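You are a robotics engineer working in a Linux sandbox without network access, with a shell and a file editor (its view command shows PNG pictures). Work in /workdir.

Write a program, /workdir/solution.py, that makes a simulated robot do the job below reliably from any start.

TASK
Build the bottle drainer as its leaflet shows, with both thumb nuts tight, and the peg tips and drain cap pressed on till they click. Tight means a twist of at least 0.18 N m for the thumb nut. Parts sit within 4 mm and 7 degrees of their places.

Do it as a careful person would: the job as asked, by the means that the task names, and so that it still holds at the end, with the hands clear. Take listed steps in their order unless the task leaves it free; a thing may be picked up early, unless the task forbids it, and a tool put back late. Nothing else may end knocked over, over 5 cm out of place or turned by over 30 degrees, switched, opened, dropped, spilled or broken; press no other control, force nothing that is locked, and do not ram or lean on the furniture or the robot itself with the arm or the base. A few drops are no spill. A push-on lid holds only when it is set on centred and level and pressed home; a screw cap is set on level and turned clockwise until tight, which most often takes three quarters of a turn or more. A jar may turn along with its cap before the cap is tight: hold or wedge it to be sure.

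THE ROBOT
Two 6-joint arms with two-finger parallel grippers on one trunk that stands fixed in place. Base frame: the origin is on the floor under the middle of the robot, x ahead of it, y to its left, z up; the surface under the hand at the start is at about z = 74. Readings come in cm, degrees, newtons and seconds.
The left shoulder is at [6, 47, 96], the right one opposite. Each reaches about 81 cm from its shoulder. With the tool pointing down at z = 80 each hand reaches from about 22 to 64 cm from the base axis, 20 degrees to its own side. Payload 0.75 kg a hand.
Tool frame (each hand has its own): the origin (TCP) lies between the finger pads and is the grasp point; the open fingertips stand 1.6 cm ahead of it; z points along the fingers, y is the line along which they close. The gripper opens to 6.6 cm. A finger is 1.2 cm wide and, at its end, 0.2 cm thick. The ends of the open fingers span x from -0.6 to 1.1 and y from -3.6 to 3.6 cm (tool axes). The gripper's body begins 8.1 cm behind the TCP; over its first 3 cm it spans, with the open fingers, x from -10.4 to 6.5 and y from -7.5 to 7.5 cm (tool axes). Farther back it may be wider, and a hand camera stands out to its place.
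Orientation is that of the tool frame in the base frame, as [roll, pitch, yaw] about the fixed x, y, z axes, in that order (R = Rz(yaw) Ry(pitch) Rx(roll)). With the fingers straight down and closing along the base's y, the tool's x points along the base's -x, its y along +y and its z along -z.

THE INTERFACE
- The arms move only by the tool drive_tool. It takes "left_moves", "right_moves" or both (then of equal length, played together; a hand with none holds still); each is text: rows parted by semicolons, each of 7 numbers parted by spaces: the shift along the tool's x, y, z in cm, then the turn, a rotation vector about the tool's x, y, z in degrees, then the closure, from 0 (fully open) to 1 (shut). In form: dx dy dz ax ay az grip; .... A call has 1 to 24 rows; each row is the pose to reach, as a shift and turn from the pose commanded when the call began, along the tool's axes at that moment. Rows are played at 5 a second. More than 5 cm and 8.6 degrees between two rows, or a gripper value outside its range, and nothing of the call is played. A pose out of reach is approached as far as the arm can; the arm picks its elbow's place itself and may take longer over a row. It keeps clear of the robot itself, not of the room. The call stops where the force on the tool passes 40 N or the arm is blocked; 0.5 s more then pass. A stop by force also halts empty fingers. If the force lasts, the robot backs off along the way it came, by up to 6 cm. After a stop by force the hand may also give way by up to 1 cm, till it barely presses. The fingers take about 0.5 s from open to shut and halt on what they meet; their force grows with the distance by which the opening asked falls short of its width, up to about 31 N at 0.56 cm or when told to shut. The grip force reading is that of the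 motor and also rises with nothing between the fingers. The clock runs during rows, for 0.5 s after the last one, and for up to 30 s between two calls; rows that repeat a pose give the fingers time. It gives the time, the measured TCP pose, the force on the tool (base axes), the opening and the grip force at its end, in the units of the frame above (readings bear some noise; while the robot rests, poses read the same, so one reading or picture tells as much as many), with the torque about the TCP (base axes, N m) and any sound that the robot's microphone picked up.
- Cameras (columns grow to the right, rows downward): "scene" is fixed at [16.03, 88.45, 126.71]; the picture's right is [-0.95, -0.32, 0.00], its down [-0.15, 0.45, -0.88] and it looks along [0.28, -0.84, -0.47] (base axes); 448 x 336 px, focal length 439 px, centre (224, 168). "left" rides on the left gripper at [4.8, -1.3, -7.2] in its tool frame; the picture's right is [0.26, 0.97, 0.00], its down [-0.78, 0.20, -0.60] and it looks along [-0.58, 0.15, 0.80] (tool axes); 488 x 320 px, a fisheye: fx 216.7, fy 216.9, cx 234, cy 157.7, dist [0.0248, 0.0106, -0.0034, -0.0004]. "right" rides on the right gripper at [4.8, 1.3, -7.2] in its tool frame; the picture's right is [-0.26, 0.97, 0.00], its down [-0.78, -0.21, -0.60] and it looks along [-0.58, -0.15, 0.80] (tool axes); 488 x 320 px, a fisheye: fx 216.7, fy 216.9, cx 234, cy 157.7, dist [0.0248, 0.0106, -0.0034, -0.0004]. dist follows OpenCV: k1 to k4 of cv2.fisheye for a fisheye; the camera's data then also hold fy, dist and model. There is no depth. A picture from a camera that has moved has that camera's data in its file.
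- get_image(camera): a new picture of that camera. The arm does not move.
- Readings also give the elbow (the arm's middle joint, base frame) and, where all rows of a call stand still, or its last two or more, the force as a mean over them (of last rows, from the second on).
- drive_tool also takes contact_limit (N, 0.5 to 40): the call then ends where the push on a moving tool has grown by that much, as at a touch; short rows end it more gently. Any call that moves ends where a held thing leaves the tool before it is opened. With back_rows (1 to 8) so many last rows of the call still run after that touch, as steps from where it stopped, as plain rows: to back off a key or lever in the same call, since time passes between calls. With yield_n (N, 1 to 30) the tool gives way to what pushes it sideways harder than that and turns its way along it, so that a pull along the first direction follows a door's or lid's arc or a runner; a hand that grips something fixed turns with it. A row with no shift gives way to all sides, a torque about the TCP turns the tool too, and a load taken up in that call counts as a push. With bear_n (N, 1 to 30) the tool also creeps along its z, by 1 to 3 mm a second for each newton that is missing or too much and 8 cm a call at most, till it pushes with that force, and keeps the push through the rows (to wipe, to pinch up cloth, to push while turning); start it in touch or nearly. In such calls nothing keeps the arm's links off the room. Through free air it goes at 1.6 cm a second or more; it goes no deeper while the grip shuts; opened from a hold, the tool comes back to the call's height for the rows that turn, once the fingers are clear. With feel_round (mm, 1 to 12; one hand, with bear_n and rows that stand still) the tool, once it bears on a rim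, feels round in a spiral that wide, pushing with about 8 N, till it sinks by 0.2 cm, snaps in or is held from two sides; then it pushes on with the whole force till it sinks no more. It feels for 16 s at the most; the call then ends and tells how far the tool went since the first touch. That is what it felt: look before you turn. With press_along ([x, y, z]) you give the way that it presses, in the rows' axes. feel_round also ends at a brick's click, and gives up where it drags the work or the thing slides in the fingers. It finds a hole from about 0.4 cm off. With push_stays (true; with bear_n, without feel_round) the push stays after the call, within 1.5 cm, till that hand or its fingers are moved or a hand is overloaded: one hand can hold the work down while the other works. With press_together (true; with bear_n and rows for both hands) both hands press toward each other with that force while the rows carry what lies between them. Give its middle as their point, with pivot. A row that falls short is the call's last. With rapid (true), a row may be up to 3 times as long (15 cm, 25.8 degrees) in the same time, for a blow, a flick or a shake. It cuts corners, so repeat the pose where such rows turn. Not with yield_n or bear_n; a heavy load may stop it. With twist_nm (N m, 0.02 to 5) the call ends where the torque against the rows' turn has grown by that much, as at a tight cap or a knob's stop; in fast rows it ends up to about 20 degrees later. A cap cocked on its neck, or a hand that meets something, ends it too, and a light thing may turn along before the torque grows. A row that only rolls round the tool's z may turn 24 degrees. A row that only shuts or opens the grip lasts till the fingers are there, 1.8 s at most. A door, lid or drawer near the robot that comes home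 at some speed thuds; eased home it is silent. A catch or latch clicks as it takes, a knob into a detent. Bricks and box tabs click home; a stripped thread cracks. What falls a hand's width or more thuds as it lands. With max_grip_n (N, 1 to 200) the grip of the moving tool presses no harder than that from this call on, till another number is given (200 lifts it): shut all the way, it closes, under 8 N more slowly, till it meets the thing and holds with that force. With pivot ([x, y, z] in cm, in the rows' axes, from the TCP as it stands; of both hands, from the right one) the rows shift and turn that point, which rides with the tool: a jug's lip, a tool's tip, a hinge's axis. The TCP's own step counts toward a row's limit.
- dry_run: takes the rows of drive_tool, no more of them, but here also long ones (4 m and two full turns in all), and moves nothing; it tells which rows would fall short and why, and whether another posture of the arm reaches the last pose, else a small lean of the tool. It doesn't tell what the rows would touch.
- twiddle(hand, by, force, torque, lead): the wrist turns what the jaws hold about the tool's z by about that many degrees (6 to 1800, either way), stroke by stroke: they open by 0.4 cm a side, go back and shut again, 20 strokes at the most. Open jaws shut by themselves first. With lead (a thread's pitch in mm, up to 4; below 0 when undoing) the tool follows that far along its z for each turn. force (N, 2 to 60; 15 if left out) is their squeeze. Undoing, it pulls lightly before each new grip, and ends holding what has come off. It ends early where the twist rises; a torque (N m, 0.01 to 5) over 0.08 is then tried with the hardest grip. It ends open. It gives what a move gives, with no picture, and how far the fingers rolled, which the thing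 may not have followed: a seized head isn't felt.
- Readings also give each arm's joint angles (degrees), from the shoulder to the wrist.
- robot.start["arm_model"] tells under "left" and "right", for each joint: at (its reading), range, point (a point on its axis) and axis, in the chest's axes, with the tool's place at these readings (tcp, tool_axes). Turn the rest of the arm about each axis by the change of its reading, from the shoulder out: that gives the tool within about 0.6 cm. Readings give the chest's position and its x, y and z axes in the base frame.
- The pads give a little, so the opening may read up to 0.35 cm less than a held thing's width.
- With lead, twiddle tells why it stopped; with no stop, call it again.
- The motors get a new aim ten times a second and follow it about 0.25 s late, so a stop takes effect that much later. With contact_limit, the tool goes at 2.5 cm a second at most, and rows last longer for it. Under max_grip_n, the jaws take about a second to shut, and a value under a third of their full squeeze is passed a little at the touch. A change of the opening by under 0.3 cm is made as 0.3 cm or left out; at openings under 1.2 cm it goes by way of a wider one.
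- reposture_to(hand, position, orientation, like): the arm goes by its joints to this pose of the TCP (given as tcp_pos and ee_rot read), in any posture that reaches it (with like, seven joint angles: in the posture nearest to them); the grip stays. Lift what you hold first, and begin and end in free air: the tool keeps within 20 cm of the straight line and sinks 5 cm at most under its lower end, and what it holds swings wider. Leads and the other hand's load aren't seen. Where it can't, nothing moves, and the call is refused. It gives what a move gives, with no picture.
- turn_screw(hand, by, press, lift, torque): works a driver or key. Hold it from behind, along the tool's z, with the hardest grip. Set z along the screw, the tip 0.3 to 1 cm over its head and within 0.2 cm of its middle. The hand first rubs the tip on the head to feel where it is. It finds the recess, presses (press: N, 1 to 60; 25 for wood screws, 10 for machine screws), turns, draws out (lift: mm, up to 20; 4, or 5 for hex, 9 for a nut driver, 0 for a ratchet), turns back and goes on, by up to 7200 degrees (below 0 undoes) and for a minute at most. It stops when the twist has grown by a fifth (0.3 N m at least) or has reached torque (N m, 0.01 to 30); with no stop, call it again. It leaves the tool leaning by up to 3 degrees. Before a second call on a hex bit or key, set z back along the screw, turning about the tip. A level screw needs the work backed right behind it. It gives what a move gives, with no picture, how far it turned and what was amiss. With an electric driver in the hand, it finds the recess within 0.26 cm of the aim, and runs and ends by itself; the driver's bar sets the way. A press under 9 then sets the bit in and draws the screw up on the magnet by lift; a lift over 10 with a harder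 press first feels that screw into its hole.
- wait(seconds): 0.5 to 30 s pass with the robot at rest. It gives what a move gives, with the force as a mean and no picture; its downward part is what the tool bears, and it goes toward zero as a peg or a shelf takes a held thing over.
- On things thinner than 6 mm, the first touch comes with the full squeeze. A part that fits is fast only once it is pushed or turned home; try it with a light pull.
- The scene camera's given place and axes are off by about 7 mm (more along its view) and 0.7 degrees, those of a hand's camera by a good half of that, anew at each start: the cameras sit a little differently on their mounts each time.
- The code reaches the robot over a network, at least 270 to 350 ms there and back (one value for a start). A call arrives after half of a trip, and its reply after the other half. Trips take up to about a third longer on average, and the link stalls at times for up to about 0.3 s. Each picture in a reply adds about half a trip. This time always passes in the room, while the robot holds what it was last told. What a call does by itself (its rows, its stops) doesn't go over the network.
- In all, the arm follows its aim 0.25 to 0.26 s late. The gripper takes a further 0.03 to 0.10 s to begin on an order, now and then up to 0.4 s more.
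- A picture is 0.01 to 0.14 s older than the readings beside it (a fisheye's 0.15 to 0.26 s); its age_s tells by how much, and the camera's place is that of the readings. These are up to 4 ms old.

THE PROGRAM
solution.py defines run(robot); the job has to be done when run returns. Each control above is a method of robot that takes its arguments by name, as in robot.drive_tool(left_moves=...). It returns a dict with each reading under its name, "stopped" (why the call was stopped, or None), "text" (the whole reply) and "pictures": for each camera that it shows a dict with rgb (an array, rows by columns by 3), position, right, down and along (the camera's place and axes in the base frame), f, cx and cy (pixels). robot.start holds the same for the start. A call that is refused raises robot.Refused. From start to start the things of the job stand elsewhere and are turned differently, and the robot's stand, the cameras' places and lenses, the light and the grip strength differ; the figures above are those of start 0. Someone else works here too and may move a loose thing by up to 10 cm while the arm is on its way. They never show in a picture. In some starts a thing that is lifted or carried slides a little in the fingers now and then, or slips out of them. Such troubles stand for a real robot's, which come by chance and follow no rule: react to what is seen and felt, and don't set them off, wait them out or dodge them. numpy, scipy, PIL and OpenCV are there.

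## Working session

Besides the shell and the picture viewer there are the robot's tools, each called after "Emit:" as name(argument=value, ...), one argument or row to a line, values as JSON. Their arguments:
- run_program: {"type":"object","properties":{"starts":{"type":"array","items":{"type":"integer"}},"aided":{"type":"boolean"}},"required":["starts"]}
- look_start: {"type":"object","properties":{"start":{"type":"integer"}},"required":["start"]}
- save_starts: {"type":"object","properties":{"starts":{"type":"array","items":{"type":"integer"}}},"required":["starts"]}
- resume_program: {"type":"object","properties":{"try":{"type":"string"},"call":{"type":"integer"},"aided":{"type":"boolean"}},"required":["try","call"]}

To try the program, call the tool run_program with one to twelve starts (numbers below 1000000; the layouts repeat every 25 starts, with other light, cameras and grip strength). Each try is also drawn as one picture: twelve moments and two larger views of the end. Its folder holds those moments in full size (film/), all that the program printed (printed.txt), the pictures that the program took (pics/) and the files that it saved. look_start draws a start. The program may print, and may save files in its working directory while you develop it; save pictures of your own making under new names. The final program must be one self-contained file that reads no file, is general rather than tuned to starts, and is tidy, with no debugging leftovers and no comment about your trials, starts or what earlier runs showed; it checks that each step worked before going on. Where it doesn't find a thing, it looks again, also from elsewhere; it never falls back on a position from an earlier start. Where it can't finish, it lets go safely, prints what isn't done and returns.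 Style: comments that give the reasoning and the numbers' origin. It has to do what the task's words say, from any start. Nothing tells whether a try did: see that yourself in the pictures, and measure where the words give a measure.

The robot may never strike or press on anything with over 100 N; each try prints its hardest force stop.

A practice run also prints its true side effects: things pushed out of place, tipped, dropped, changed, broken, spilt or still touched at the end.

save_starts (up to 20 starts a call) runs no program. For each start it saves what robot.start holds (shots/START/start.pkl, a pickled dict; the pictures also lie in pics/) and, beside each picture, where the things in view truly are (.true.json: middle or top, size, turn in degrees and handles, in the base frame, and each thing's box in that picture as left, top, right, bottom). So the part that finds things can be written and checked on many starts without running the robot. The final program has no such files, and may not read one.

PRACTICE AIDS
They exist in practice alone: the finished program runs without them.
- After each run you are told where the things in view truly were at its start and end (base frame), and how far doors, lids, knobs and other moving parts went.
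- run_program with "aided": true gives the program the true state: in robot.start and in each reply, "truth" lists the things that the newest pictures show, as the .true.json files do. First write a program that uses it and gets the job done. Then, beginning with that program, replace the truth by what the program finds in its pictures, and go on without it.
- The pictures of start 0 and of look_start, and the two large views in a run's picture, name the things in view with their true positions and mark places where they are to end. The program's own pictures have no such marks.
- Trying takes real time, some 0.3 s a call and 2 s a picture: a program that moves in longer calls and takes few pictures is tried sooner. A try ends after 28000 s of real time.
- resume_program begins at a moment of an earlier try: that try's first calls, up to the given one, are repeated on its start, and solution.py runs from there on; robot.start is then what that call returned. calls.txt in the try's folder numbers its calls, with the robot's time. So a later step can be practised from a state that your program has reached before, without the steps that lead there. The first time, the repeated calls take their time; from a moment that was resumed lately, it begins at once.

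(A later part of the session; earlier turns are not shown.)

```bash
cd /workdir && cat src/a_geom.py src/b_arm.py
```

```text
from collections import namedtuple
from functools import lru_cache, partial
from itertools import product

import cv2
import numpy as np
from scipy import ndimage
from scipy.spatial.transform import Rotation

TABLE = 74.0  # from the robot's description; the calibration makes this plane the table
EX, EY, EZ = np.eye(3)
inv = np.linalg.inv


class Failed(Exception):
    """A step did not work; the caller may try it another way."""


# ---------------------------------------------------------------- geometry
# Lengths are in cm, angles in degrees. A pose is a 4 x 4 matrix; most helpers also take stacks of them.

def norm(v):
    return np.sqrt(np.einsum('...i,...i', v, v))


def unit(v):
    return v / (norm(v)[..., None] + 1e-12)


def wrap(angle, period=360):
    return (angle + period / 2) % period - period / 2


def heading(v):
    return np.degrees(np.arctan2(v[..., 1], v[..., 0]))


def between(a, b):
    return np.degrees(np.arccos(np.clip((unit(a) * unit(b)).sum(-1), -1, 1)))


def shift(*v):
    """The pose that only shifts, by one vector or by its three components."""
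    v = np.asarray(v[0], float) if len(v) == 1 else np.stack(np.broadcast_arrays(*v), -1)
    T = np.tile(np.eye(4), v.shape[:-1] + (1, 1))
    T[..., :3, 3] = v
    return T


def turn(axis, angle):
    """The pose that only turns, about 'x', 'y' or 'z'."""
    i, j = {'x': (1, 2), 'y': (2, 0), 'z': (0, 1)}[axis]
    c, s = np.cos(np.radians(angle)), np.sin(np.radians(angle))
    T = np.tile(np.eye(4), np.shape(angle) + (1, 1))
    T[..., i, i], T[..., i, j], T[..., j, i], T[..., j, j] = c, -s, s, c
    return T


def pose(v):
    """The pose for six numbers: a shift and a rotation vector."""
    v = np.asarray(v, float)
    T = shift(v[..., :3])
    T[..., :3, :3] = Rotation.from_rotvec(np.radians(v[..., 3:]).reshape(-1, 3)).as_matrix().reshape(
        v.shape[:-1] + (3, 3))
    return T


def six(T):
    """The six numbers of a pose."""
    w = Rotation.from_matrix(T[..., :3, :3].reshape(-1, 3, 3)).as_rotvec(degrees=True)
    return np.concatenate([T[..., :3, 3], w.reshape(T.shape[:-2] + (3,))], -1)


def apply(T, points):
    """Points (n x 3) carried by a pose, or by each pose of a stack."""
    points = np.asarray(points, float)
    if points.ndim == 1:
        return T[..., :3, :3] @ points + T[..., :3, 3]
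    return points @ np.swapaxes(T[..., :3, :3], -1, -2) + T[..., None, :3, 3]


def flat(x, y, yaw=0, height=0):
    """An upright pose on or over the table."""
    return shift(x, y, TABLE + height) @ turn('z', yaw)


def attitude(tilt, azimuth, roll):
    """The tool leaning from straight down towards an azimuth; without roll its camera is on the near side."""
    return turn('z', azimuth) @ turn('y', 180 - tilt) @ turn('z', roll)


def grid(*axes):
    """All combinations of the given values, one array for each axis."""
    return [a.ravel() for a in np.meshgrid(*axes, indexing='ij')]
# ---------------------------------------------------------------- the arms
# Link lengths and joint ranges are those of robot.start["arm_model"], the ranges less a margin. The elbow
# keeps away from the stretched arm (11 degrees) and the wrist from the straight one, where it would spin.
UPPER_ARM, FOREARM, HAND_LENGTH = np.array([5.955, 0, 30.0]), 30.0, 19.97
JOINT_LOW, JOINT_HIGH = np.array([-100, -60, 33, -168, 11, -170]), np.array([100, 69, 150, 168, 122, 170])
OPENING = 6.6
# A joint at rest is off its command by a sag, per unit of load(), and by its friction against the way it
# last went; beyond the motor the link bends a little more. All three were measured on these arms (degrees).
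SAG = np.array([0, 1.3, 0.42, 0.3, 0.3, 0])
FRICTION = np.array([0.14, 1.08, 0.38, 0.1, 0.22, 0.2])
FLEX = np.array([0, 0.1, 0.45, 0.2, 0, 0])
STIFFNESS = np.array([370, 370, 370, 300, 300, 100])  # N cm for each degree off the command, from pushes on the table


def links(q):
    """Elbow, wrist and tool poses from the shoulder, for joint angles q."""
    q = np.moveaxis(np.asarray(q, float), -1, 0)
    elbow = turn('z', q[0]) @ turn('y', q[1]) @ shift(UPPER_ARM)
    wrist = elbow @ turn('y', q[2]) @ shift(FOREARM * EZ) @ turn('z', q[3])
    return elbow, wrist, wrist @ turn('y', q[4]) @ turn('z', q[5]) @ shift(HAND_LENGTH * EZ)


def joints(T):
    """Joint angles (elbow up, wrist bent forward) for a tool pose from the shoulder; stretched if too far."""
    w = T[..., :3, 3] - HAND_LENGTH * T[..., :3, 2]
    upper, crook = norm(UPPER_ARM), np.arctan2(UPPER_ARM[0], UPPER_ARM[2])
    bend = np.arccos(np.clip((norm(w) ** 2 - upper ** 2 - FOREARM ** 2) / (2 * upper * FOREARM), -1, 0.975))
    lift = (np.arctan2(norm(w[..., :2]), w[..., 2])
            - np.arctan2(FOREARM * np.sin(bend), upper + FOREARM * np.cos(bend)))
    W = turn('y', -np.degrees(lift + bend)) @ turn('z', -heading(w)) @ T
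    return np.degrees(np.stack([
        np.arctan2(w[..., 1], w[..., 0]), lift - crook, bend + crook, np.arctan2(W[..., 1, 2], W[..., 0, 2]),
        np.arccos(np.clip(W[..., 2, 2], -1, 1)), np.arctan2(W[..., 2, 1], -W[..., 2, 0])], -1))


def load(q):
    """The share of its greatest weight torque that each joint bears, with the mass at the links' middles."""
    elbow, wrist, tool = links(q)
    e, w = elbow[..., :3, 3], wrist[..., :3, 3]
    hand = 8 * tool[..., :3, 2]

    def torque(lever, axis):
        return (np.cross(lever, -EZ) * axis).sum(-1)

    none = np.zeros(e.shape[:-1])
    return np.stack([none, torque(0.87 * e + 1.35 * w + hand, elbow[..., :3, 1]) / 80,
                     torque(1.35 * (w - e) + hand, elbow[..., :3, 1]) / 40,
                     torque(hand, wrist[..., :3, 2]) / 8, torque(hand, wrist[..., :3, 1]) / 8, none], -1)


@lru_cache
def hand(sign, width):
    """The hand's shape and the balls that fill it, as the other hand's camera shows it; the body has 0.6 cm to spare."""
    fingers = [block(half, (outer - inner) / 2, low, high, shift(0, side * (width + inner + outer) / 2, 0))
               for side in (-1, 1)
               for low, high, half, inner, outer in ((0.6, 1.7, 0.9, 0, 0.55), (-0.7, 0.6, 1.3, 0, 1.2),
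                                                     (-2.5, -0.7, 1.9, 0.1, 1.9), (-5, -2.5, 2.8, 0.3, 2.7),
                                                     (-8, -5, 3.1, 0.4, 3.1))]
    solid = Solid(fingers + [block(2.7, 8.6, -11.4, -7.4), block(2.2, 1.5, -10, -6.8, shift(4.7, -1.3 * sign, 0)),
                             block(5.5, 3.5, -15, -9.5, shift(-7.3, 0, 0)), rod(4, -24, -10)])
    return solid, solid.balls(0.25)


class Arm:
    """One arm. Joint angles are the motors'; tool() and solve() turn them into true poses and back."""

    def __init__(self, robot, side):
        self.robot, self.side = robot, side
        self.sign = s = 1 if side == 'left' else -1
        self.shoulder = np.array([6, 47 * s, 96.0])
        self.signs = np.array([-s, 1, 1, -s, 1, -s])  # the left arm reads three joints the other way round
        # The camera's mount as described; errors are six joint offsets, then the mount's and the shoulder's.
        self.mount = shift(4.8, -1.3 * s, -7.2)
        self.mount[:3, :3] = Rotation.from_matrix(
            [[0.256 * s, -0.776, -0.577], [0.967, 0.206 * s, 0.153 * s], [0, -0.597, 0.802]]).as_matrix()
        self.errors = np.zeros(18)
        self.closure = 0.0
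        self.clicks = 0
        self.held = self.grasp = None
        self.read(robot.start)
        self.aim = None  # the commanded angles; unknown at the start and after a row fell short
        self.goal = self.q  # the angles that the command is meant to bring about
        self.way = np.zeros(6)

    def read(self, reply):
        self.reply = reply
        T = shift(np.array(reply[self.side + '_tcp_pos']) - self.shoulder)
        T[:3, :3] = Rotation.from_euler('xyz', reply[self.side + '_ee_rot'], degrees=True).as_matrix()
        self.q = joints(T)  # finer than the joint readings, which are rounded to 0.1 degrees
        self.clicks += any(sound in line for line in reply.get('text', '').split('\n') if line.startswith('heard')
                           for sound in ('snap', 'click'))
        self.width = reply[self.side + '_width']
        self.force = np.array(reply.get(self.side + '_mean force', reply[self.side + '_wrist_force']))

    def tool(self, q=None, errors=None):
        q = self.q if q is None else q
        e = self.errors if errors is None else errors
        return shift(self.shoulder) @ pose(e[..., 12:]) @ links(q + e[..., :6] + FLEX * load(q))[2]

    def eye(self, errors=None):
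        """The camera's pose in the tool frame."""
        return self.mount @ pose((self.errors if errors is None else errors)[..., 6:12])

    def solve(self, T):
        q = joints(inv(shift(self.shoulder) @ pose(self.errors[12:])) @ T) - self.errors[:6]
        return q - FLEX * load(q)

    @staticmethod
    def slack(q):
        """How far the nearest joint is from the end of its range; below zero the pose is out of reach."""
        return np.minimum(q - JOINT_LOW, JOINT_HIGH - q).min(-1)

    def balls(self, q, width, kind=None, grasp=None):
        """Centres and radii of balls over hand, forearm and a held part, for a stack of angles."""
        elbow, wrist, tool = shift(self.shoulder) @ pose(self.errors[12:]) @ links(q + self.errors[:6] + FLEX * load(q))
        own = hand(self.sign, round(min(width, OPENING), 1))[1]
        centres = [apply(tool, own[:, :3]), np.linspace(elbow[:, :3, 3], wrist[:, :3, 3], 7, axis=1)]
        radii = [own[:, 3], np.full(7, 5.0)]
        if kind is not None:
            centres.append(apply(tool @ grasp, kind.balls[:, :3]))
            radii.append(kind.balls[:, 3])
        return np.concatenate(centres, 1), np.concatenate(radii)

    def pieces(self, q=None):
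        """Hand and forearm as pieces of a solid."""
        q = self.q if q is None else q
        _, wrist, tool = links(q + self.errors[:6])
        T = self.tool(q)
        return (hand(self.sign, round(self.width, 1))[0].at(T) + [rod(4.5, -FOREARM - 4, 3, T @ inv(tool) @ wrist)])

    def reposture(self, q):
        """Command angles outright, which makes the command known again."""
        T = links(q)[2]
        self.read(self.robot.reposture_to(
            hand=self.side, position=(T[:3, 3] + self.shoulder).tolist(),
            orientation=Rotation.from_matrix(T[:3, :3]).as_euler('xyz', degrees=True).tolist(),
            like=np.insert(q * self.signs, 2, 0).tolist()))
        self.aim, self.goal = q, self.q

    def send(self, aims, **options):
        """Play commanded angles as rows, with rows put in between where a step is too long for one."""
        if self.aim is None:
            self.reposture(self.q - SAG * load(self.q))
        rows = [self.aim]
        for aim in aims:
            T = links(np.linspace(rows[-1], aim, 9))[2]
            step = six(inv(T[:-1]) @ T[1:]) * 8
            count = int(max(norm(step[:, :3]).max() / 4.8, norm(step[:, 3:]).max() / 8.3)) + 1
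            rows += list(np.linspace(rows[-1], aim, count + 1)[1:])
        for part in np.array_split(rows[1:], (len(rows) - 2) // 24 + 1):
            text = '; '.join(' '.join('%.4f' % x for x in [*row, self.closure])
                             for row in six(inv(links(self.aim)[2]) @ links(part)[2]))
            self.read(self.robot.drive_tool(**{self.side + '_moves': text}, **options))
            self.aim = part[-1]
            if self.reply['stopped'] or 'out of reach' in self.reply['text']:
                self.aim = self.q if 'now the measured one' in self.reply['text'] else None
                self.goal = self.q
                return False
        return True

    def lead(self, path):
        """The commands that make the joints follow a path: ahead of it by their sag and friction."""
        aims = []
        for q, sag in zip(path, SAG * load(np.array(path))):
            # A joint's lead swings over within 0.1 degrees of travel, so that a resting joint is left alone.
            self.way = np.clip(self.way + (q - self.goal) / 0.05, -1, 1)
            aims.append(q - sag + FRICTION * self.way)
            self.goal = q
        return aims

    def follow(self, path, rest=0):
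        """Move along joint angles and rest for some rows."""
        if not self.send(self.lead(list(path) + [path[-1]] * rest)):
            raise Failed('the %s arm was stopped: %s' % (self.side, self.reply['stopped'] or 'out of reach'))

    def line(self, goal, step, start=None):
        """Joint angles along the straight line to a tool pose, step cm (or four times as many degrees) apart."""
        start = self.tool(self.goal) if start is None else start
        whole = six(inv(start) @ goal)
        count = int(max(norm(whole[:3]), norm(whole[3:]) / 4) / step) + 1
        return self.solve(start @ pose(np.linspace(0, 1, count + 1)[1:, None] * whole))

    def slide(self, goal, step=1.0, rest=0):
        self.follow(self.line(goal, step), rest)

    def creep(self, goal, step, point=(0, 0, 0)):
        """Slide on in free air, allowing for how far a point of the tool is now off where it should be."""
        miss = apply(self.tool(self.goal), point) - apply(self.tool(), point)
        self.slide(shift(np.clip(miss * (0.6, 0.6, 1), -0.5, 0.5)) @ goal, step, rest=1)  # sideways, part of it is jitter

    def jaws(self, width, rows=1, **options):
        """Open or shut the fingers where the hand stands."""
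        self.closure = float(np.clip(1 - width / OPENING, 0, 1))
        if rows:
            self.send(self.lead([self.goal] * rows), **options)

    def strain(self, point, force):
        """The offsets of the command with which the joints put just this force on a point.

        A command that merely lay deeper would push sideways as hard as down, since the arm is not equally
        stiff in all directions.
        """
        T = self.tool(self.q + np.eye(6) * 0.01) @ inv(self.tool())
        return (apply(T, point) - point) @ force / np.radians(0.01) / STIFFNESS

    def part(self):
        """The pose of the part in the hand."""
        return self.tool() @ self.grasp
```

```bash
cd /workdir && cat src/c_base.py src/d_shapes.py src/e_parts.py
```

```text
# ---------------------------------------------------------------- pictures

class Picture:
    """A picture from a hand's fisheye camera, with the camera's pose as well as it is known."""

    def __init__(self, arm):
        data = arm.robot.get_image(camera=arm.side)['pictures'][arm.side]
        self.arm, self.q, self.width = arm, arm.q, arm.width
        self.rgb = np.ascontiguousarray(data['rgb'], np.uint8)
        self.focal = np.array([data['f'], data.get('fy', data['f'])])
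        self.centre = np.array([data['cx'], data['cy']])
        self.lens = np.r_[data['dist'][::-1], 1]
        self.camera = arm.tool() @ arm.eye()
        self.free = self.other_arm = self.sighting = None

    def project(self, points):
        """Pixels for points in the camera's frame."""
        off = norm(points[..., :2]) + 1e-12
        angle = np.minimum(np.arctan2(off, points[..., 2]), 1.6)
        return self.centre + self.focal * points[..., :2] * (angle * np.polyval(self.lens, angle ** 2) / off)[..., None]

    def pixels(self, points):
        return self.project(apply(inv(self.camera), points))

    def rays(self, pixels):
        """Unit directions in the camera's frame."""
        v = (pixels - self.centre) / self.focal
        angles = np.linspace(0, 1.6, 400)
        angle = np.interp(norm(v), angles * np.polyval(self.lens, angles ** 2), angles)[..., None]
        return np.concatenate([unit(v) * np.sin(angle), np.cos(angle)], -1)

    def brightness(self, blur):
        """Log brightness, so that an edge counts alike in light and shade; blue counts little, as the mat is blue."""
        return cv2.GaussianBlur(np.log(self.rgb.astype(np.float32) @ np.float32([0.45, 0.45, 0.1]) + 25), (0, 0), blur)


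def sample(image, pixels):
    """An image's values at pixels of any array shape; zero outside."""
    flat_pixels = pixels.reshape(-1, 2).astype(np.float32)
    count = len(flat_pixels)
    padded = np.resize(flat_pixels, (count // 1024 + 1, 1024, 2))  # remap takes only short rows
    values = cv2.remap(image, padded, None, cv2.INTER_LINEAR)
    return values.reshape((-1,) + image.shape[2:])[:count].reshape(pixels.shape[:-1] + image.shape[2:])


# ---------------------------------------------------------------- the base
# Its frame lies on the table under its middle: x towards the box's end, y towards the posts' side. The
# sizes were measured in close pictures. For each kind of socket: places, top, outer and inner half size.
HOOP_SOCKETS = [(-13.48 + 3.393 * k, y) for k in range(4) for y in (1.25, -6.24)], 2.64, 0.72, 0.28
PEG_SOCKETS = [(x, y) for y in (0.5, -5.99) for x in (1.19, 6.18)], 3.44, 1.075, 0.585
SPOUT = [(12.17, -7.19)], 2.55, 0.68, 0.32
POST_SOCKETS = [(-11.98, 7.39), (11.98, 7.39)], 4.3, (1.14, 1.14), (0.6, 0.6)
SEAT = [(12.165, -0.505)], 2.265, (3.06, 4.06), (2.65, 3.65)
RIM = [(0, 0)], 1.775, (16, 10), (15.525, 9.525)
FLOOR = 1.0  # of the tray and of every socket


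def base_edges():
    """Points on the edges of the base's top faces: place, direction, and the way to the bright top face."""
    edges = []
    for places, top, outer, inner in (HOOP_SOCKETS, PEG_SOCKETS, POST_SOCKETS, SEAT, RIM):
        for x, y in places:
            for size, side in ((outer, -1), (inner, 1)):
                if np.isscalar(size):
                    frames = turn('z', np.linspace(0, 360, int(15 * outer), endpoint=False)) @ shift(size * EX)
                else:
                    frames = np.concatenate([
                        turn('z', 90 * k) @ shift(out, np.linspace(0.3 - half, half - 0.3, int(2.4 * half) + 2), 0)
                        for k, (out, half) in enumerate([size, size[::-1]] * 2)])
                edges.append(np.stack([frames[:, :3, 3] + (x, y, top), frames[:, :3, 1], side * frames[:, :3, 0]], 1))
    return np.concatenate(edges)


BASE_EDGES = base_edges()


def project_edges(picture, T, edges):
    """Pixels, directions and normals of edge points whose frame lies at T from the camera."""
    at = picture.project(apply(T, edges[:, 0]))
    along = unit(picture.project(apply(T, edges[:, 0] + 0.01 * edges[:, 1])) - at)
    across = picture.project(apply(T, edges[:, 0] + 0.01 * edges[:, 2])) - at
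    normal = along[:, ::-1] * (-1, 1)
    return at, along, normal * np.sign((normal * across).sum(1))[:, None]


def slopes(image, at, along, normal, reach):
    """The image's change per pixel along each normal, every half pixel, and the offsets that go with it."""
    offsets = np.arange(-np.ceil(reach) - 1, np.ceil(reach) + 1.1, 0.5)
    line = at[:, None] + offsets[:, None] * normal[:, None]
    profile = sum(sample(image, line + k * along[:, None]) for k in (-1, 0, 1)) / 3
    return profile[:, 2:] - profile[:, :-2], offsets[1:-1]


def peaks(slope, offsets):
    """Each slope where it is a peak, else zero, and its offset refined by a parabola."""
    a, b, c = slope[:, :-2], slope[:, 1:-1], slope[:, 2:]
    is_peak = (b >= a) & (b > c) & (b > 0)
    return b * is_peak, offsets[1:-1] + is_peak * 0.25 * (a - c) / np.minimum(a - 2 * b + c, -1e-9)


NUDGES = pose(np.eye(6) * 1e-3)


def fit_base(picture, T, spreads, hidden=None):
    """Refine the base's pose T from the camera on its edges, sought within ever smaller spreads (pixels).

    Gives the pose, the share of edge points met (-1 if too few are in view), and the information matrix for
    a small pose before T.
    """
    eye = inv(T)[:3, 3]
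    seen = sample(picture.free, picture.project(apply(T, BASE_EDGES[:, 0]))) > 0.99
    if hidden is not None:
        seen[seen] = ~hidden(BASE_EDGES[seen, 0] + 0.05 * EZ, eye)
    edges = BASE_EDGES[seen]
    if len(edges) < 100:
        return T, -1, np.zeros((6, 6))
    for spread in spreads:
        at, along, normal = project_edges(picture, T, edges)
        height, place = peaks(*slopes(picture.brightness(max(0.6, spread / 3)), at, along, normal, 2.5 * spread))
        best = np.arange(len(at)), (np.sqrt(height) * np.exp(-0.5 * (place / (1.5 * spread)) ** 2)).argmax(1)
        free = sample(picture.free, at) > 0.99
        weight, miss = free * (height[best] > 0.015) * np.minimum(height[best] / 0.08, 1), place[best]
        J = ((picture.project(apply(NUDGES @ T, edges[:, 0])) - at) * normal).sum(-1).T / 1e-3
        step = np.zeros(6)
        for _ in range(5):
            robust = weight / (1 + ((miss - J @ step) / (0.6 * spread)) ** 2)
            information = J.T @ (J * robust[:, None])
            step = np.linalg.solve(information + np.eye(6), J.T @ (robust * miss))
        T = pose(step) @ T
    return T, (weight * (abs(miss - J @ step) < 0.8)).sum() / max(free.sum(), 100), information


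def match_base(picture, T, reach, yaws, rises):
    """Likely poses of the base within reach (cm) of T, best first: its edges are matched in a plan view."""
    x, y = np.mgrid[-3 * (reach + 20):3 * (reach + 20) + 1, -3 * (reach + 20):3 * (reach + 20) + 1] / 3
    pixels = picture.project(apply(T, np.dstack([x, y, 0 * x + 2])))
    view, free = sample(picture.brightness(1), pixels), sample(picture.free, pixels) > 0.99
    slope = np.dstack([cv2.Sobel(view, -1, 0, 1), cv2.Sobel(view, -1, 1, 0)]) * free[..., None] / 8
    slope /= norm(slope)[..., None] + 0.05
    eye, matches = inv(T)[:3, 3], []
    for yaw, rise in zip(*grid(yaws, rises)):
        guess = shift(0, 0, rise) @ turn('z', yaw)
        ray = apply(guess, BASE_EDGES[:, 0]) - eye
        cell = np.rint((eye[:2] + ray[:, :2] * (2 - eye[2]) / ray[:, 2:] + 20) * 3).astype(int)
        template = np.zeros((121, 121, 2), np.float32)
        np.add.at(template, tuple(np.clip(cell, 0, 120).T), BASE_EDGES[:, 2] @ guess[:2, :3].T)
        _, score, _, (j, i) = cv2.minMaxLoc(cv2.matchTemplate(slope, template, cv2.TM_CCORR))
        matches.append((score, T @ shift(i / 3 - reach, j / 3 - reach, 0) @ guess))
    return [guess for _, guess in sorted(matches, key=lambda match: -match[0])]


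def seek_base(picture, T, hidden=None):
    """Fit the base where it may lie several cm and degrees from T."""
    guesses = match_base(picture, T, 6, np.arange(-6, 7, 2), np.arange(-3, 4))[:6]
    best = max((fit_base(picture, guess, (5, 5, 3, 3, 2, 1.5, 1), hidden) for guess in guesses), key=lambda f: f[1])
    return fit_base(picture, best[0], (2, 1, 0.8), hidden)


def spot_base(picture):
    """Fit the base anywhere before the robot, turned any way."""
    guesses = match_base(picture, inv(picture.camera) @ flat(50, 0), 28, np.arange(0, 360, 4), [0])[:4]
    return max((seek_base(picture, guess) for guess in guesses), key=lambda f: f[1])


# ---------------------------------------------------------------- calibration
# The hands truly lie "2 to 6 degrees" and the cameras some millimetres off their readings. Each picture of
# the base tells where the camera really was, and from these the errors of joints, mounts and shoulders follow.
ERROR_SIZES = np.repeat([4, 4, 0.45, 0.5, 0.35, 0.3], 3)
MODEL_NOISE = np.repeat([0.03, 0.1], 3)  # what this model leaves unexplained in a camera's pose


def calibrate(arms, sightings, stands):
    """Fit the arms' errors and the base's stands (x, y, yaw) to sightings: (arm, q, stand, pose, weights)."""
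    which = np.array([arms.index(sighting[0]) for sighting in sightings])
    q, stand, seen, weights = map(np.array, list(zip(*sightings))[1:])
    columns = np.c_[18 * which[:, None] + np.arange(18), 36 + 3 * stand[:, None] + np.arange(3)]

    def misses(own):
        cameras = np.empty(own.shape[:-1] + (4, 4))
        for k, arm in enumerate(arms):
            if (its := which == k).any():
                cameras[:, its] = arm.tool(q[its], own[:, its, :18]) @ arm.eye(own[:, its, :18])
        miss = six(inv(cameras) @ flat(*np.moveaxis(own[..., 18:], -1, 0)) @ inv(seen))
        return np.einsum('nij,mnj->nim', weights, miss)

    x = np.concatenate([arm.errors for arm in arms] + list(stands))
    prior = np.r_[np.tile(ERROR_SIZES, 2) ** -2.0, np.zeros(len(x) - 36)]
    for _ in range(4):
        nudged = misses(x[columns] + 1e-3 * np.eye(22, 21)[:, None])
        miss = nudged[..., -1]
        J = (nudged[..., :-1] - miss[..., None]) / 1e-3 @ np.eye(len(x))[columns]
        trust = np.ones(len(miss))
        for _ in range(8):  # a sighting that disagrees with the rest is a false fit and fades out
            trusted = (J * trust[:, None, None]).reshape(-1, len(x)).T
            step = -np.linalg.solve(trusted @ J.reshape(-1, len(x)) + np.diag(prior + 1e-6),
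                                    trusted @ miss.ravel() + prior * x)
            left = norm(miss + J @ step)
            trust = 1 / (1 + (left / 5) ** 2)
        x = x + step
        if abs(step).max() < 0.2:
            break
    arms[0].errors, arms[1].errors, stands[:] = x[:18], x[18:36], list(x[36:].reshape(-1, 3))
    return left


def sighting_weights(information):
    """Weights for a sighting; neighbouring edge points err together, so each counts as 1.5 pixels unsure."""
    covariance = inv(information / 1.5 ** 2 + 1e-2 * np.eye(6)) + np.diag(MODEL_NOISE ** 2)
    return np.linalg.cholesky(inv(covariance)).T
# ---------------------------------------------------------------- shapes

def block(half_x, half_y, low, high, at=np.eye(4)):
    return at @ shift(0, 0, (low + high) / 2), (half_x, half_y, (high - low) / 2), False


def rod(radius, low, high, at=np.eye(4)):
    return at @ shift(0, 0, (low + high) / 2), (radius, radius, (high - low) / 2), True


class Solid:
    """A union of blocks and rods, each given by its pose, its half sizes and whether it is round."""

    def __init__(self, pieces):
        self.pieces = list(pieces)
        self.frames, self.halves, self.round = map(np.array, zip(*self.pieces))
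        self.back = inv(self.frames)

    def at(self, T):
        """The pieces, moved to a pose."""
        return [(T @ frame, half, is_round) for frame, half, is_round in self.pieces]

    def balls(self, least):
        """Balls (x, y, z, radius) that fill the pieces, none with a radius under least."""
        balls = []
        for frame, half in zip(self.frames, self.halves):
            radius = max(half.min(), least)
            spans = [np.linspace(-h, h, int(h / radius * 1.3 + 1.7)) if h > 0.25 * radius else [0] for h in half - radius]
            balls += [(*centre, radius) for centre in apply(frame, np.stack(grid(*spans), -1))]
        return np.array(balls)

    def distance(self, points, far=4.0, radii=0.0):
        """Distance of points or balls from the surface, below zero inside; anything beyond far is given as far."""
        shape, points = points.shape[:-1], points.reshape(-1, 3)
        nearest, radii = np.full(len(points), far), np.broadcast_to(radii, shape).ravel()
        x, y, low = points[:, 0].copy(), points[:, 1].copy(), points[:, 2] - radii
        for frame, back, half, is_round in zip(self.frames, self.back, self.halves, self.round):
            mid, reach = frame[:3, 3], abs(frame[:3, :3]) @ half + far
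            near = np.flatnonzero(low < mid[2] + reach[2])
            near = near[np.maximum(abs(x[near] - mid[0]) - reach[0], abs(y[near] - mid[1]) - reach[1]) < radii[near]]
            if len(near):
                local = abs(apply(back, points[near]))
                out = np.c_[norm(local[:, :2]), local[:, 2]] - half[1:] if is_round else local - half
                gap = norm(np.maximum(out, 0)) + np.minimum(out.max(1), 0) - radii[near]
                nearest[near] = np.minimum(nearest[near], gap)
        return nearest.reshape(shape)

    def hides(self, points, eye, margin=0.0):
        """Whether the solid, swollen by a margin, lies between each point and the eye."""
        start = apply(self.back, points)
        ray = apply(self.back, np.atleast_2d(eye)) - start + 1e-9
        half = self.halves[:, None] + margin
        middle, span = -start / ray, abs(half / ray)
        s, r = start[self.round, :, :2], ray[self.round, :, :2]
        closest = -(s * r).sum(-1) / (r * r).sum(-1)
        depth = half[self.round, :, 0] ** 2 - ((s + closest[..., None] * r) ** 2).sum(-1)
        middle[self.round, :, :2] = closest[..., None]
        span[self.round, :, :2] = (np.sign(depth) * np.sqrt(abs(depth)) / norm(r))[..., None]
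        return (np.maximum((middle - span).max(-1), 0) < np.minimum((middle + span).min(-1), 1)).any(0)

    def edges(self, eye, step):
        """Visible edge points, step apart (place, direction, way out), and which of them lie on the outline."""
        found = []
        for frame, back, half, is_round in zip(self.frames, self.back, self.halves, self.round):
            view = apply(back, eye)
            lines = []
            if is_round:
                ring = turn('z', np.linspace(0, 360, max(int(6.3 * half[0] / step), 8), endpoint=False))
                out, along = ring[:, :3, 0], ring[:, :3, 1]
                lines += [(half[0] * out + end * half[2] * EZ, along, out + end * EZ) for end in (-1, 1)]
                if norm(view[:2]) > half[0]:
                    graze = np.degrees(np.arccos(half[0] / norm(view[:2])))
                    for out in turn('z', heading(view) + np.array([-graze, graze]))[:, :3, 0]:
                        lines.append((half[0] * out + steps(half[2], step)[:, None] * EZ, EZ, out))
            else:
                for k, along in enumerate(np.eye(3)):
                    for a, b in zip(*grid((-1, 1), (-1, 1))):
                        out = np.roll([0, a, b], k)
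                        lines.append((half * out + steps(half[k], step)[:, None] * along, along, out))
            edges = np.concatenate([np.stack(np.broadcast_arrays(*line), 1) for line in lines]) @ frame[:3, :3].T
            edges[:, 0] += frame[:3, 3]
            found.append(edges)
        edges = np.concatenate(found)
        edges = edges[~self.hides(edges[:, 0] + 0.01 * edges[:, 2], eye)]
        sight = unit(edges[:, 0] - eye)
        beside = unit(np.cross(sight, edges[:, 1]))
        edges[:, 2] = beside * np.sign((beside * edges[:, 2]).sum(1))[:, None]
        beside = edges[:, 0] + 0.03 * edges[:, 2]
        return edges, ~self.hides(beside + 40 * unit(beside - eye), eye)


def steps(half, step):
    """Evenly spread places between -half and half, about step apart and clear of the ends."""
    count = max(round(2 * half / step), 2)
    return (np.arange(count) * 2 + 1 - count) * half / count


# A finger, in sections from its tip back: z, half its width, and its inner and outer face beyond the opening.
FINGER = np.array([[1.7, 0.7, 0, 0.3], [-2, 1.8, 0.2, 1.9], [-5.5, 3.1, 0.5, 2.8], [-8, 2.1, 0.6, 3.0]])


def free_pixels(picture):
    """1 where the picture shows the room, 0 on the camera's own fingers and outside the lens's circle."""
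    free = cv2.circle(np.zeros(picture.rgb.shape[:2], np.uint8), picture.centre.astype(int), 245, 1, -1)
    for side in (-1, 1):
        corners = [(x, side * (picture.width / 2 + y), z) for z, half, *faces in FINGER
                   for x in (-half, half) for y in faces]
        outline = cv2.convexHull(np.int32(picture.project(apply(inv(picture.arm.eye()), corners))))
        cv2.fillConvexPoly(free, outline, 0)
    return cv2.erode(free, np.ones((7, 7)), borderValue=0).astype(np.float32)
# ---------------------------------------------------------------- the parts
# Each part's frame lies in the middle of its foot, z up as it is fitted. Sizes were measured in close pictures.

class Kind:
    """A kind of thing: its colour, its shape, and the turn about z after which it looks the same (0: any)."""

    def __init__(self, name, colour, period, pieces):
        self.name, self.colour, self.period, self.solid = name, colour, period, Solid(pieces)
        self.balls = self.solid.balls(0.5)
        self.height = (self.solid.frames[:, 2, 3] + (abs(self.solid.frames[:, 2, :3]) * self.solid.halves).sum(1)).max()


ALONG_X = turn('y', 90)
BASE = Kind('base', None, 360, [block(16, 10, 0, FLOOR)]
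            + [rod(outer - 0.04, 0, top, shift(*xy, 0)) for places, top, outer, _ in (HOOP_SOCKETS, PEG_SOCKETS, SPOUT)
               for xy in places]
            + [block(1.1, 1.1, 0, POST_SOCKETS[1], shift(*xy, 0)) for xy in POST_SOCKETS[0]]
            + [block(0.18, outer[1 - k % 2], 0, top, shift(*places[0], 0) @ turn('z', 90 * k)
                     @ shift(outer[k % 2] - 0.22, 0, 0)) for places, top, outer, _ in (SEAT, RIM) for k in range(4)])
CAP = Kind('drain cap', 'red', 0, [rod(1.2, 0, 1.8)])
POST = Kind('square post', 'metal', 90, [block(0.6, 0.6, 0, 15), rod(0.3, 15, 17)])
BAR = Kind('cross bar', 'green', 180, [block(12, 0.7, 0, 1)] + [rod(1.1, 0, 1, shift(x, 0, 0)) for x in (-12, 12)])
NUT = Kind('thumb nut', 'dark', 0, [rod(1.4, 0, 1.5), rod(0.32, 1.5, 1.51)])
BOX = Kind('cutlery box', 'blue', 180, [block(2.6, 3.6, 0, 0.3)]
           + [block(0.15, 3.6, 0, 7.2, shift(x, 0, 0)) for x in (-2.45, 2.45)]
           + [block(2.6, 0.15, 0, 7.2, shift(0, y, 0)) for y in (-3.45, 3.45)])
DIVIDER = Kind('divider', 'orange', 180, [block(0.2, 3.2, 0, 8.2), block(0.2, 2.4, 8.2, 9)])
HOOP = Kind('saucer hoop', 'metal', 180, [rod(0.6, -1.5, 1.5, shift(0, 0, 8.5) @ ALONG_X),
                                          rod(0.3, -2.3, 2.3, shift(0, 0, 8.5) @ ALONG_X)]
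            + [rod(0.3, 0, 7.0, shift(x, 0, 0)) for x in (-3.75, 3.75)]
            + [rod(0.3, -0.45, 0.45, shift(side * 2.25, 0, 7.0) @ turn('y', side * bend) @ shift(0, 0, 1.5) @ ALONG_X)
               for side in (-1, 1) for bend in (15, 45, 75)])
PEG = Kind('bottle peg', 'green', 0, [rod(0.6, 0, 11.5), rod(0.4, 11.5, 12.9)])
TIP = Kind('peg tip', 'yellow', 0, [rod(0.95, 0, 2.2)])
MAT = Kind('mat', 'mat', 180, [block(19, 38, -0.1, 0)])
RACK = Kind('rack', 'wood', 180, [block(5.5, 8.4, 0, 2.4)])
STAND = Kind('stand', 'wood', 180, [block(2.7, 3.2, 0, 2.4)])
```

```bash
cd /workdir && cat src/f_see.py src/g_scene.py
```

```text
# ---------------------------------------------------------------- seeing parts

def ramp(x, low, high):
    return np.clip((x - low) / (high - low), 0, 1)


def likeness(rgb, colour):
    """How much pixels look like a colour, 0 to 1. The ramps lie between the parts' and their surroundings' tints."""
    top = rgb.max(-1) + np.float32(4)
    r, g, b = np.moveaxis(rgb / top[..., None], -1, 0)
    return {
        'yellow': lambda: ramp(np.minimum(r, g) - b, 0.31, 0.42) * ramp(g, 0.6, 0.7),
        'green': lambda: ramp(g - r, 0.02, 0.13) * ramp(g - b, 0.1, 0.2),
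        'blue': lambda: ramp(b - r, 0.17, 0.28) * ramp(b - g, 0.03, 0.1),
        'orange': lambda: ramp(r - b, 0.56, 0.66) * ramp(r - g, 0.25, 0.33) * ramp(g - b, 0.1, 0.18),
        'red': lambda: ramp(r - g, 0.38, 0.52) * ramp(g - b, 0.22, 0.14),
        'wood': lambda: ramp(r - b, 0.18, 0.3) * ramp(r - b, 0.68, 0.58) * ramp(r - g, 0.04, 0.12),
        'mat': lambda: ramp(r - b, 0.1, 0.02) * ramp(g - r, 0.25, 0.15),
        'paper': lambda: ramp(top, 110, 150) * ramp(b, 0.62, 0.72) * ramp(g, 0.8, 0.88),
        'dark': lambda: ramp(top, 150, 90) * ramp(np.minimum(np.minimum(r, g), b), 0.5, 0.65),
        'metal': lambda: ramp(np.minimum(np.minimum(r, g), b), 0.2, 0.35),
    }[colour]()


def edge_evidence(picture, kind, T, moves, cover, slip):
    """What a picture offers for each visible edge point of a thing at T.

    Gives the point's shift in pixels under each of the small moves and under a slip of the whole picture, the
    offsets and weights of the edges near it, and whether it lies on the outline.
    """
    seen = inv(picture.camera) @ T
    edges, outline = kind.solid.edges(inv(seen)[:3, 3], norm(apply(seen, kind.solid.frames[0, :3, 3])) / 70)
    keep = sample(picture.free, picture.project(apply(seen, edges[:, 0]))) > 0.99
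    for solid in (cover, picture.other_arm and Solid(picture.other_arm)):
        if solid:
            keep &= ~solid.hides(apply(T, edges[:, 0] + 0.1 * edges[:, 2]), picture.camera[:3, 3])
    if keep.sum() < 6:
        return None
    edges, outline = edges[keep], outline[keep]
    at, along, normal = project_edges(picture, seen, edges)
    J = np.c_[((picture.pixels(apply(moves @ T, edges[:, 0])) - at) * normal).sum(-1).T / 1e-3, slip * normal]
    image = cv2.GaussianBlur(picture.rgb.astype(np.float32), (0, 0), 0.5)
    slope, offsets = slopes(image, at, along, normal, min(2.5 * norm(J).max() + 1, 45))
    height, place = peaks(norm(slope), offsets)
    inside, outside = (at[:, None] + (place + k)[..., None] * normal[:, None] for k in (-1.3, 1.8))
    free = (sample(picture.free, inside) > 0.99) & (sample(picture.free, outside) > 0.99)
    inside, outside = sample(image, inside), sample(image, outside)
    own, beyond = likeness(inside, kind.colour), likeness(outside, kind.colour)
    fits = own * np.where(outline[:, None], 1 - (0.6 if kind.colour not in ('dark', 'metal') else 0) * beyond, beyond)
    weight = ramp(height / (norm(inside + outside) / 2 + 40), 0.012, 0.06) * fits * free
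    best = np.argsort(-weight * np.exp(-0.5 * (place / (2 * norm(J)[:, None] + 1)) ** 2), axis=1)[:, :6]
    return J, np.take_along_axis(place, best, 1), np.take_along_axis(weight, best, 1), outline


DRAWS = np.random.default_rng(0).standard_normal((1200, 6))


def fit_thing(kind, T, pictures, sizes, pivot=None, cover=None, slip=1.0):
    """Fit a thing's pose to its edges. It may be off T by sizes (3 shifts, 3 turns) in the frame pivot.

    Gives the pose, the share of its outline that was met, and the covariance left of the six numbers.
    """
    pivot = T if pivot is None else pivot
    sizes, riding = np.maximum(sizes, 1e-4), inv(pivot) @ T
    off, doubt, share = np.zeros(6), np.diag(sizes ** 2), 0
    for scale in (1, 0.4, 0.1):
        moves = pivot @ pose(off + 1e-3 * np.diag(sizes * scale)) @ inv(pivot @ pose(off))
        found = [e for p in pictures if (e := edge_evidence(p, kind, T, moves, cover, slip))]
        if not found:
            return T, 0, doubt
        J = np.concatenate([np.c_[e[0][:, :6], np.kron(np.eye(len(found))[k], e[0][:, 6:])]
                            for k, e in enumerate(found)])
        place, weight, outline = (np.concatenate([e[k] for e in found]) for k in (1, 2, 3))
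        home = np.r_[-off / sizes / scale, np.zeros(J.shape[1] - 6)]
        stiff = 3 * np.r_[[scale ** 2] * 6, np.ones(J.shape[1] - 6)]  # neighbouring points err together

        def climb(x, spread):
            for spread in np.geomspace(spread, 0.8, 7):
                met = weight * np.exp(-0.5 * ((place - (J @ x)[:, None]) / spread) ** 2)
                best = np.arange(len(J)), met.argmax(1)
                H = J.T @ (J * met[best][:, None]) / spread ** 2 + np.diag(stiff)
                x = np.linalg.solve(H, J.T @ (met[best] * place[best]) / spread ** 2 + stiff * home)
            return met[best].sum() - 0.5 * stiff @ (x - home) ** 2, x, met[best], H

        spread = np.clip(0.35 * np.median(norm(J)), 1.5, 5)
        starts = np.zeros((1, J.shape[1]))
        if scale > 0.2:  # try many poses on some of the points, and climb from the best of them
            some = slice(None, None, len(J) // 150 + 1)
            misses = np.float32(DRAWS @ J[some, :6].T)[..., None] - np.float32(place[some])
            met = (np.float32(weight[some]) / (1 + (misses / np.float32(spread)) ** 2)).max(-1).mean(-1)
            draws = DRAWS[np.argsort(0.002 * (DRAWS ** 2).sum(1) - met)[:7]]
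            starts = np.r_[starts, np.pad(draws, ((0, 0), (0, J.shape[1] - 6)))]
        _, x, met, H = max((climb(start, spread) for start in starts), key=lambda result: result[0])
        off = off + x[:6] * sizes * scale
        T, share = pivot @ pose(off) @ riding, met[outline].sum() / max(outline.sum(), 12)
        doubt = 3 * inv(H)[:6, :6] * np.outer(sizes, sizes) * scale ** 2
    return T, share, doubt


class PlanView:
    """What several pictures show at one height over a patch of the table, from above: rows x, columns y."""
    CELL = 0.3

    def __init__(self, pictures, middle, half, height):
        self.corner, self.height = np.asarray(middle[:2]) - half, height
        x, y = np.mgrid[0:2 * half[0]:self.CELL, 0:2 * half[1]:self.CELL] + self.corner[:, None, None]
        self.points = points = np.dstack([x, y, 0 * x + TABLE + height])
        self.rgb, self.seen = [], []
        for picture in pictures:
            pixels = picture.pixels(points)
            steep = unit(points - picture.camera[:3, 3])[..., 2] < -0.5
            self.rgb.append(sample(picture.rgb, pixels))
            self.seen.append((sample(picture.free, pixels) > 0.99) & steep)
        self.rgb, self.seen = np.array(self.rgb), np.array(self.seen)
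        self.count = self.seen.sum(0)

    def votes(self, colour):
        """The share of the pictures that show the colour in each cell; 'dark' is taken against the surroundings."""
        if colour != 'dark':
            return np.float32((likeness(self.rgb, colour) * self.seen).sum(0) / (self.count + 0.3))
        # The arms' shadows wander from picture to picture, so the brighter views tell.
        level = np.sort(np.where(self.seen, self.rgb.max(-1), 255), 0)
        level = np.take_along_axis(level, (self.count * 0.6).astype(int)[None], 0)[0].astype(np.uint8)
        return np.float32(ramp(level / (cv2.medianBlur(level, 25) + 1.0), 0.95, 0.6))

    def matches(self, colour, solid, yaws, count):
        """The best places, apart from each other, for a solid's section at this height: (score, pose)."""
        reach = int((norm(solid.frames[:, :2, 3]) + norm(solid.halves)).max() / self.CELL) + 5
        x, y = np.mgrid[-reach:reach + 1, -reach:reach + 1] * self.CELL
        votes, scores = np.pad(self.votes(colour), reach, 'edge'), []
        for yaw in yaws:
            gap = solid.distance(apply(turn('z', -yaw), np.dstack([x, y, 0 * x + self.height])), 2.0)
            inside, around = gap < 0.12, (gap > 0.4) & (gap < 1.3)
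            template = np.float32(inside / inside.sum() - around / around.sum())
            scores.append(cv2.matchTemplate(votes, template, cv2.TM_CCORR))
        score, which = np.max(scores, 0), np.argmax(scores, 0)
        cells = np.argwhere((score == ndimage.maximum_filter(score, 11)) & (score > 0.1))
        found = [(score[i, j], flat(*(self.corner + self.CELL * np.array([i, j])), yaws[which[i, j]])) for i, j in cells]
        return sorted(found, key=lambda match: -match[0])[:count]
# ---------------------------------------------------------------- the scene

class Thing:
    """A thing on the table; place is its pose on the base once it is fitted."""

    def __init__(self, kind, T, holder=None):
        self.kind, self.pose, self.holder, self.place = kind, T, holder, None

    def middle(self):
        return apply(self.pose, self.kind.height / 2 * EZ)


# For each kind that lies about loose: how many the leaflet lists, and the height at which it is looked for.
LOOSE = {BOX: (1, 6), DIVIDER: (1, 6), BAR: (1, 0.8), CAP: (1, 1.3), TIP: (4, 1.3), NUT: (2, 1.3)}
COUNTS = {PEG: 4, POST: 2, HOOP: 4, **{kind: count for kind, (count, _) in LOOSE.items()}}
FLAT_SIZES = np.array([0.4, 0.4, 0.03, 0, 0, 5])


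def sure(kind):
    """The share of an outline that must be met. Chance gives up to 0.2, or 0.35 where no colour tells."""
    return {'metal': 0.45, 'wood': 0.15}.get(kind.colour, 0.25)


def nearest(pictures, point, count):
    """The pictures that show a point from nearest."""
    showing = [p for p in pictures if sample(p.free, p.pixels(point)) > 0.99]
    return sorted(showing, key=lambda p: norm(p.camera[:3, 3] - point))[:count]


class Scene:
    """What stands where. The kit lies on a mat; whatever is beside or behind the mat is kept clear of as a whole."""

    def __init__(self):
        self.base, self.mat, self.leaflet = Thing(BASE, None), None, None
        self.things = [self.base]

    def of(self, kind):
        return [thing for thing in self.things if thing.kind is kind]

    def pieces(self, but=()):
        return [piece for thing in self.things if thing not in but and thing.pose is not None
                for piece in thing.kind.solid.at(thing.pose)]

    def room(self):
        """The table, the robot's trunk, and the space kept for other people's things."""
        pieces = [block(200, 200, 0, TABLE), block(15, 60, 0, 92)]
        if self.mat is None:  # until the survey is done, all is taken to be as tall as the posts
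            return pieces + [block(200, 200, 0, TABLE + 19)]
        depth, width, _ = MAT.solid.halves[0]
        return pieces + [block(40, 30, 0, 10.5, self.mat @ shift(0, side * (width + 36), 0)) for side in (-1, 1)] + [
            block(20, 30, 0, 24, self.mat @ shift(depth + 11, -width - 35.5, 0)),  # the next kit's tap, far right
            block(20, 30, 0, 34, self.mat @ shift(depth + 25, -width - 28, 0)),  # and its leaflet
            block(40, 30, 0, 20, self.mat @ shift(0, -width - 52, 0)),
            block(10, 100, 0, 60, self.mat @ shift(depth + 30, 0, 0)),
            block(10, 24, 0, 36, self.leaflet @ turn('y', 15) @ shift(10, 0, 0))]  # our leaflet leans back

    def move_base(self, T):
        self.base.pose = T
        for thing in self.things:
            if thing.place is not None:
                thing.pose = T @ thing.place

    def is_free(self, kind, T):
        """Whether a thing at T would stand on or just by the mat, and not inside another."""
        middle = apply(T, min(kind.height / 2, 6) * EZ)
        in_base = (abs(apply(inv(self.base.pose), middle)[:2]) < RIM[2]).all()
        return ((abs(middle - self.mat[:3, 3])[:2] < MAT.solid.halves[0, :2] + (0 if kind is RACK else (11, 5))).all()
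                and not in_base and Solid(self.pieces()).distance(middle) > 0.7
                and Solid(self.room()[1:]).distance(middle) > -0.5)

    def fits(self, kind, guesses, pictures, sizes):
        """Poses of a kind that the pictures bear out near the guesses, best first."""
        cover = Solid(self.pieces())

        def fit(T):
            return fit_thing(kind, T, nearest(pictures, apply(T, 0.7 * kind.height * EZ), 6), sizes, cover=cover)

        fits = sorted(map(fit, guesses), key=lambda fit: -fit[1])
        if kind in (RACK, BOX) and fits and fits[0][1] < 0.55:  # a rectangle also fits crosswise, with one corner right
            step = np.ptp(kind.solid.halves[0, :2])
            fits += map(fit, fits[0][0] @ shift(*grid((-step, step), (-step, step)), 0) @ turn('z', 90))
        return [T for T, share, _ in sorted(fits, key=lambda fit: -fit[1]) if share > sure(kind)]

    def gather(self, kind, guesses, pictures, sizes, holder=None):
        """Take the best fits of a kind into the scene, until there are as many as the leaflet lists."""
        for T in self.fits(kind, guesses, pictures, sizes):
            if self.lacks(kind) and self.is_free(kind, T):
                self.things.append(Thing(kind, T, holder))

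    def lacks(self, kind):
        return len(self.of(kind)) < COUNTS[kind]

    def survey(self, pictures):
        """Find in the pictures whatever is not yet known."""
        if self.mat is None:
            view = PlanView(pictures, self.base.pose[:2, 3] - (6, 0), (34, 54), 0)
            self.mat = view.matches('mat', MAT.solid, [0], 1)[0][1]
            self.find_leaflet(pictures)
        views = lru_cache(lambda height: PlanView(pictures, self.mat[:2, 3] + (3, 0), MAT.solid.halves[0, :2] + (9, 7), height))

        def guesses(kind, height, count, solid=None):
            yaws = np.arange(0, kind.period or 1, 3 if kind is BAR else 6)
            found = views(height).matches(kind.colour, solid or kind.solid, yaws, 60)
            return [T for _, T in found if self.is_free(kind, T)][:count]

        if self.lacks(PEG) and len(pegs := np.array([T[:3, 3] for T in guesses(PEG, 6, 4)])) == 4:
            # Pegs and posts stand in 2 x 3 holes, 6 cm apart, so their rack lies one of four ways under the pegs.
            yaws = heading(pegs[0] - pegs.mean(0)) + np.arange(45, 360, 90)
            holes = shift(*grid((-6, 0, 6), (-3, 3))[::-1], 0.4)
            self.find_rack(flat(*pegs.mean(0)[:2], yaws) @ shift(0, 3, 0), pictures,
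                           {PEG: (holes[:4], (0.2, 0.2, 0.03, 1.5, 1.5, 0)),
                            POST: (holes[4:], (0.15, 0.15, 0.03, 1.2, 1.2, 2))})
        if self.lacks(HOOP):  # the hoops stand 4.2 cm apart and lean either way
            self.find_rack(guesses(RACK, 2.3, 6), pictures,
                           {HOOP: (shift(0, 4.2 * np.arange(-1.5, 2), 0.35), (0.15, 0.2, 0.03, 7, 0.5, 1))})
        for kind, (count, height) in LOOSE.items():
            if kind is DIVIDER and self.lacks(kind):  # it leans a little in a slotted stand, half a cm over the table
                self.gather(kind, [T @ shift(0, 0, 0.5) for T in guesses(kind, height, 2)], pictures,
                            FLAT_SIZES + (0, 0, 0, 0.5, 3, 0))
                for divider in self.of(kind):
                    divider.holder = Thing(STAND, flat(*divider.pose[:2, 3], heading(divider.pose[:3, 1]) - 90))
                    self.things.append(divider.holder)
            elif self.lacks(kind):  # seen from many sides, the open box looks filled
                filled = Solid([block(2.6, 3.6, 0, 7.2)]) if kind is BOX else None
                self.gather(kind, guesses(kind, height, count + (8 if kind is NUT else 2), filled), pictures,
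                            FLAT_SIZES * (2 if kind is BOX else 1))

    def find_leaflet(self, pictures):
        """The leaflet's foot is the straight line behind the mat across which paper begins most sharply."""
        view = PlanView(pictures, self.mat[:2, 3] + (27, 3), (9, 32), 0)
        paper, best = view.votes('paper'), 0
        middle = (view.points * paper[..., None]).sum((0, 1)) / (paper.sum() + 1e-9)
        self.leaflet = self.mat @ shift(21, 0, 0)
        for yaw in range(-16, 17):
            T = flat(*middle[:2], yaw)
            strips = np.maximum(2 * apply(inv(T), view.points)[..., 0] + 60, 0).astype(int).ravel()
            rise = np.bincount(strips, np.gradient(paper, axis=0).ravel())
            if rise.max() > best:
                best, self.leaflet = rise.max(), T @ shift(rise.argmax() / 2 - 30, 0, 0)

    def find_rack(self, guesses, pictures, contents):
        """Wood on wood shows badly, so a rack counts as found only with all that stands in it."""
        known = self.things
        for T in self.fits(RACK, guesses, pictures, 2 * FLAT_SIZES):
            rack = Thing(RACK, T)
            self.things = known + [rack]
            for kind, (places, sizes) in contents.items():
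                self.gather(kind, T @ places, pictures, sizes, rack)
            if not any(map(self.lacks, contents)):
                return
        self.things = known
```

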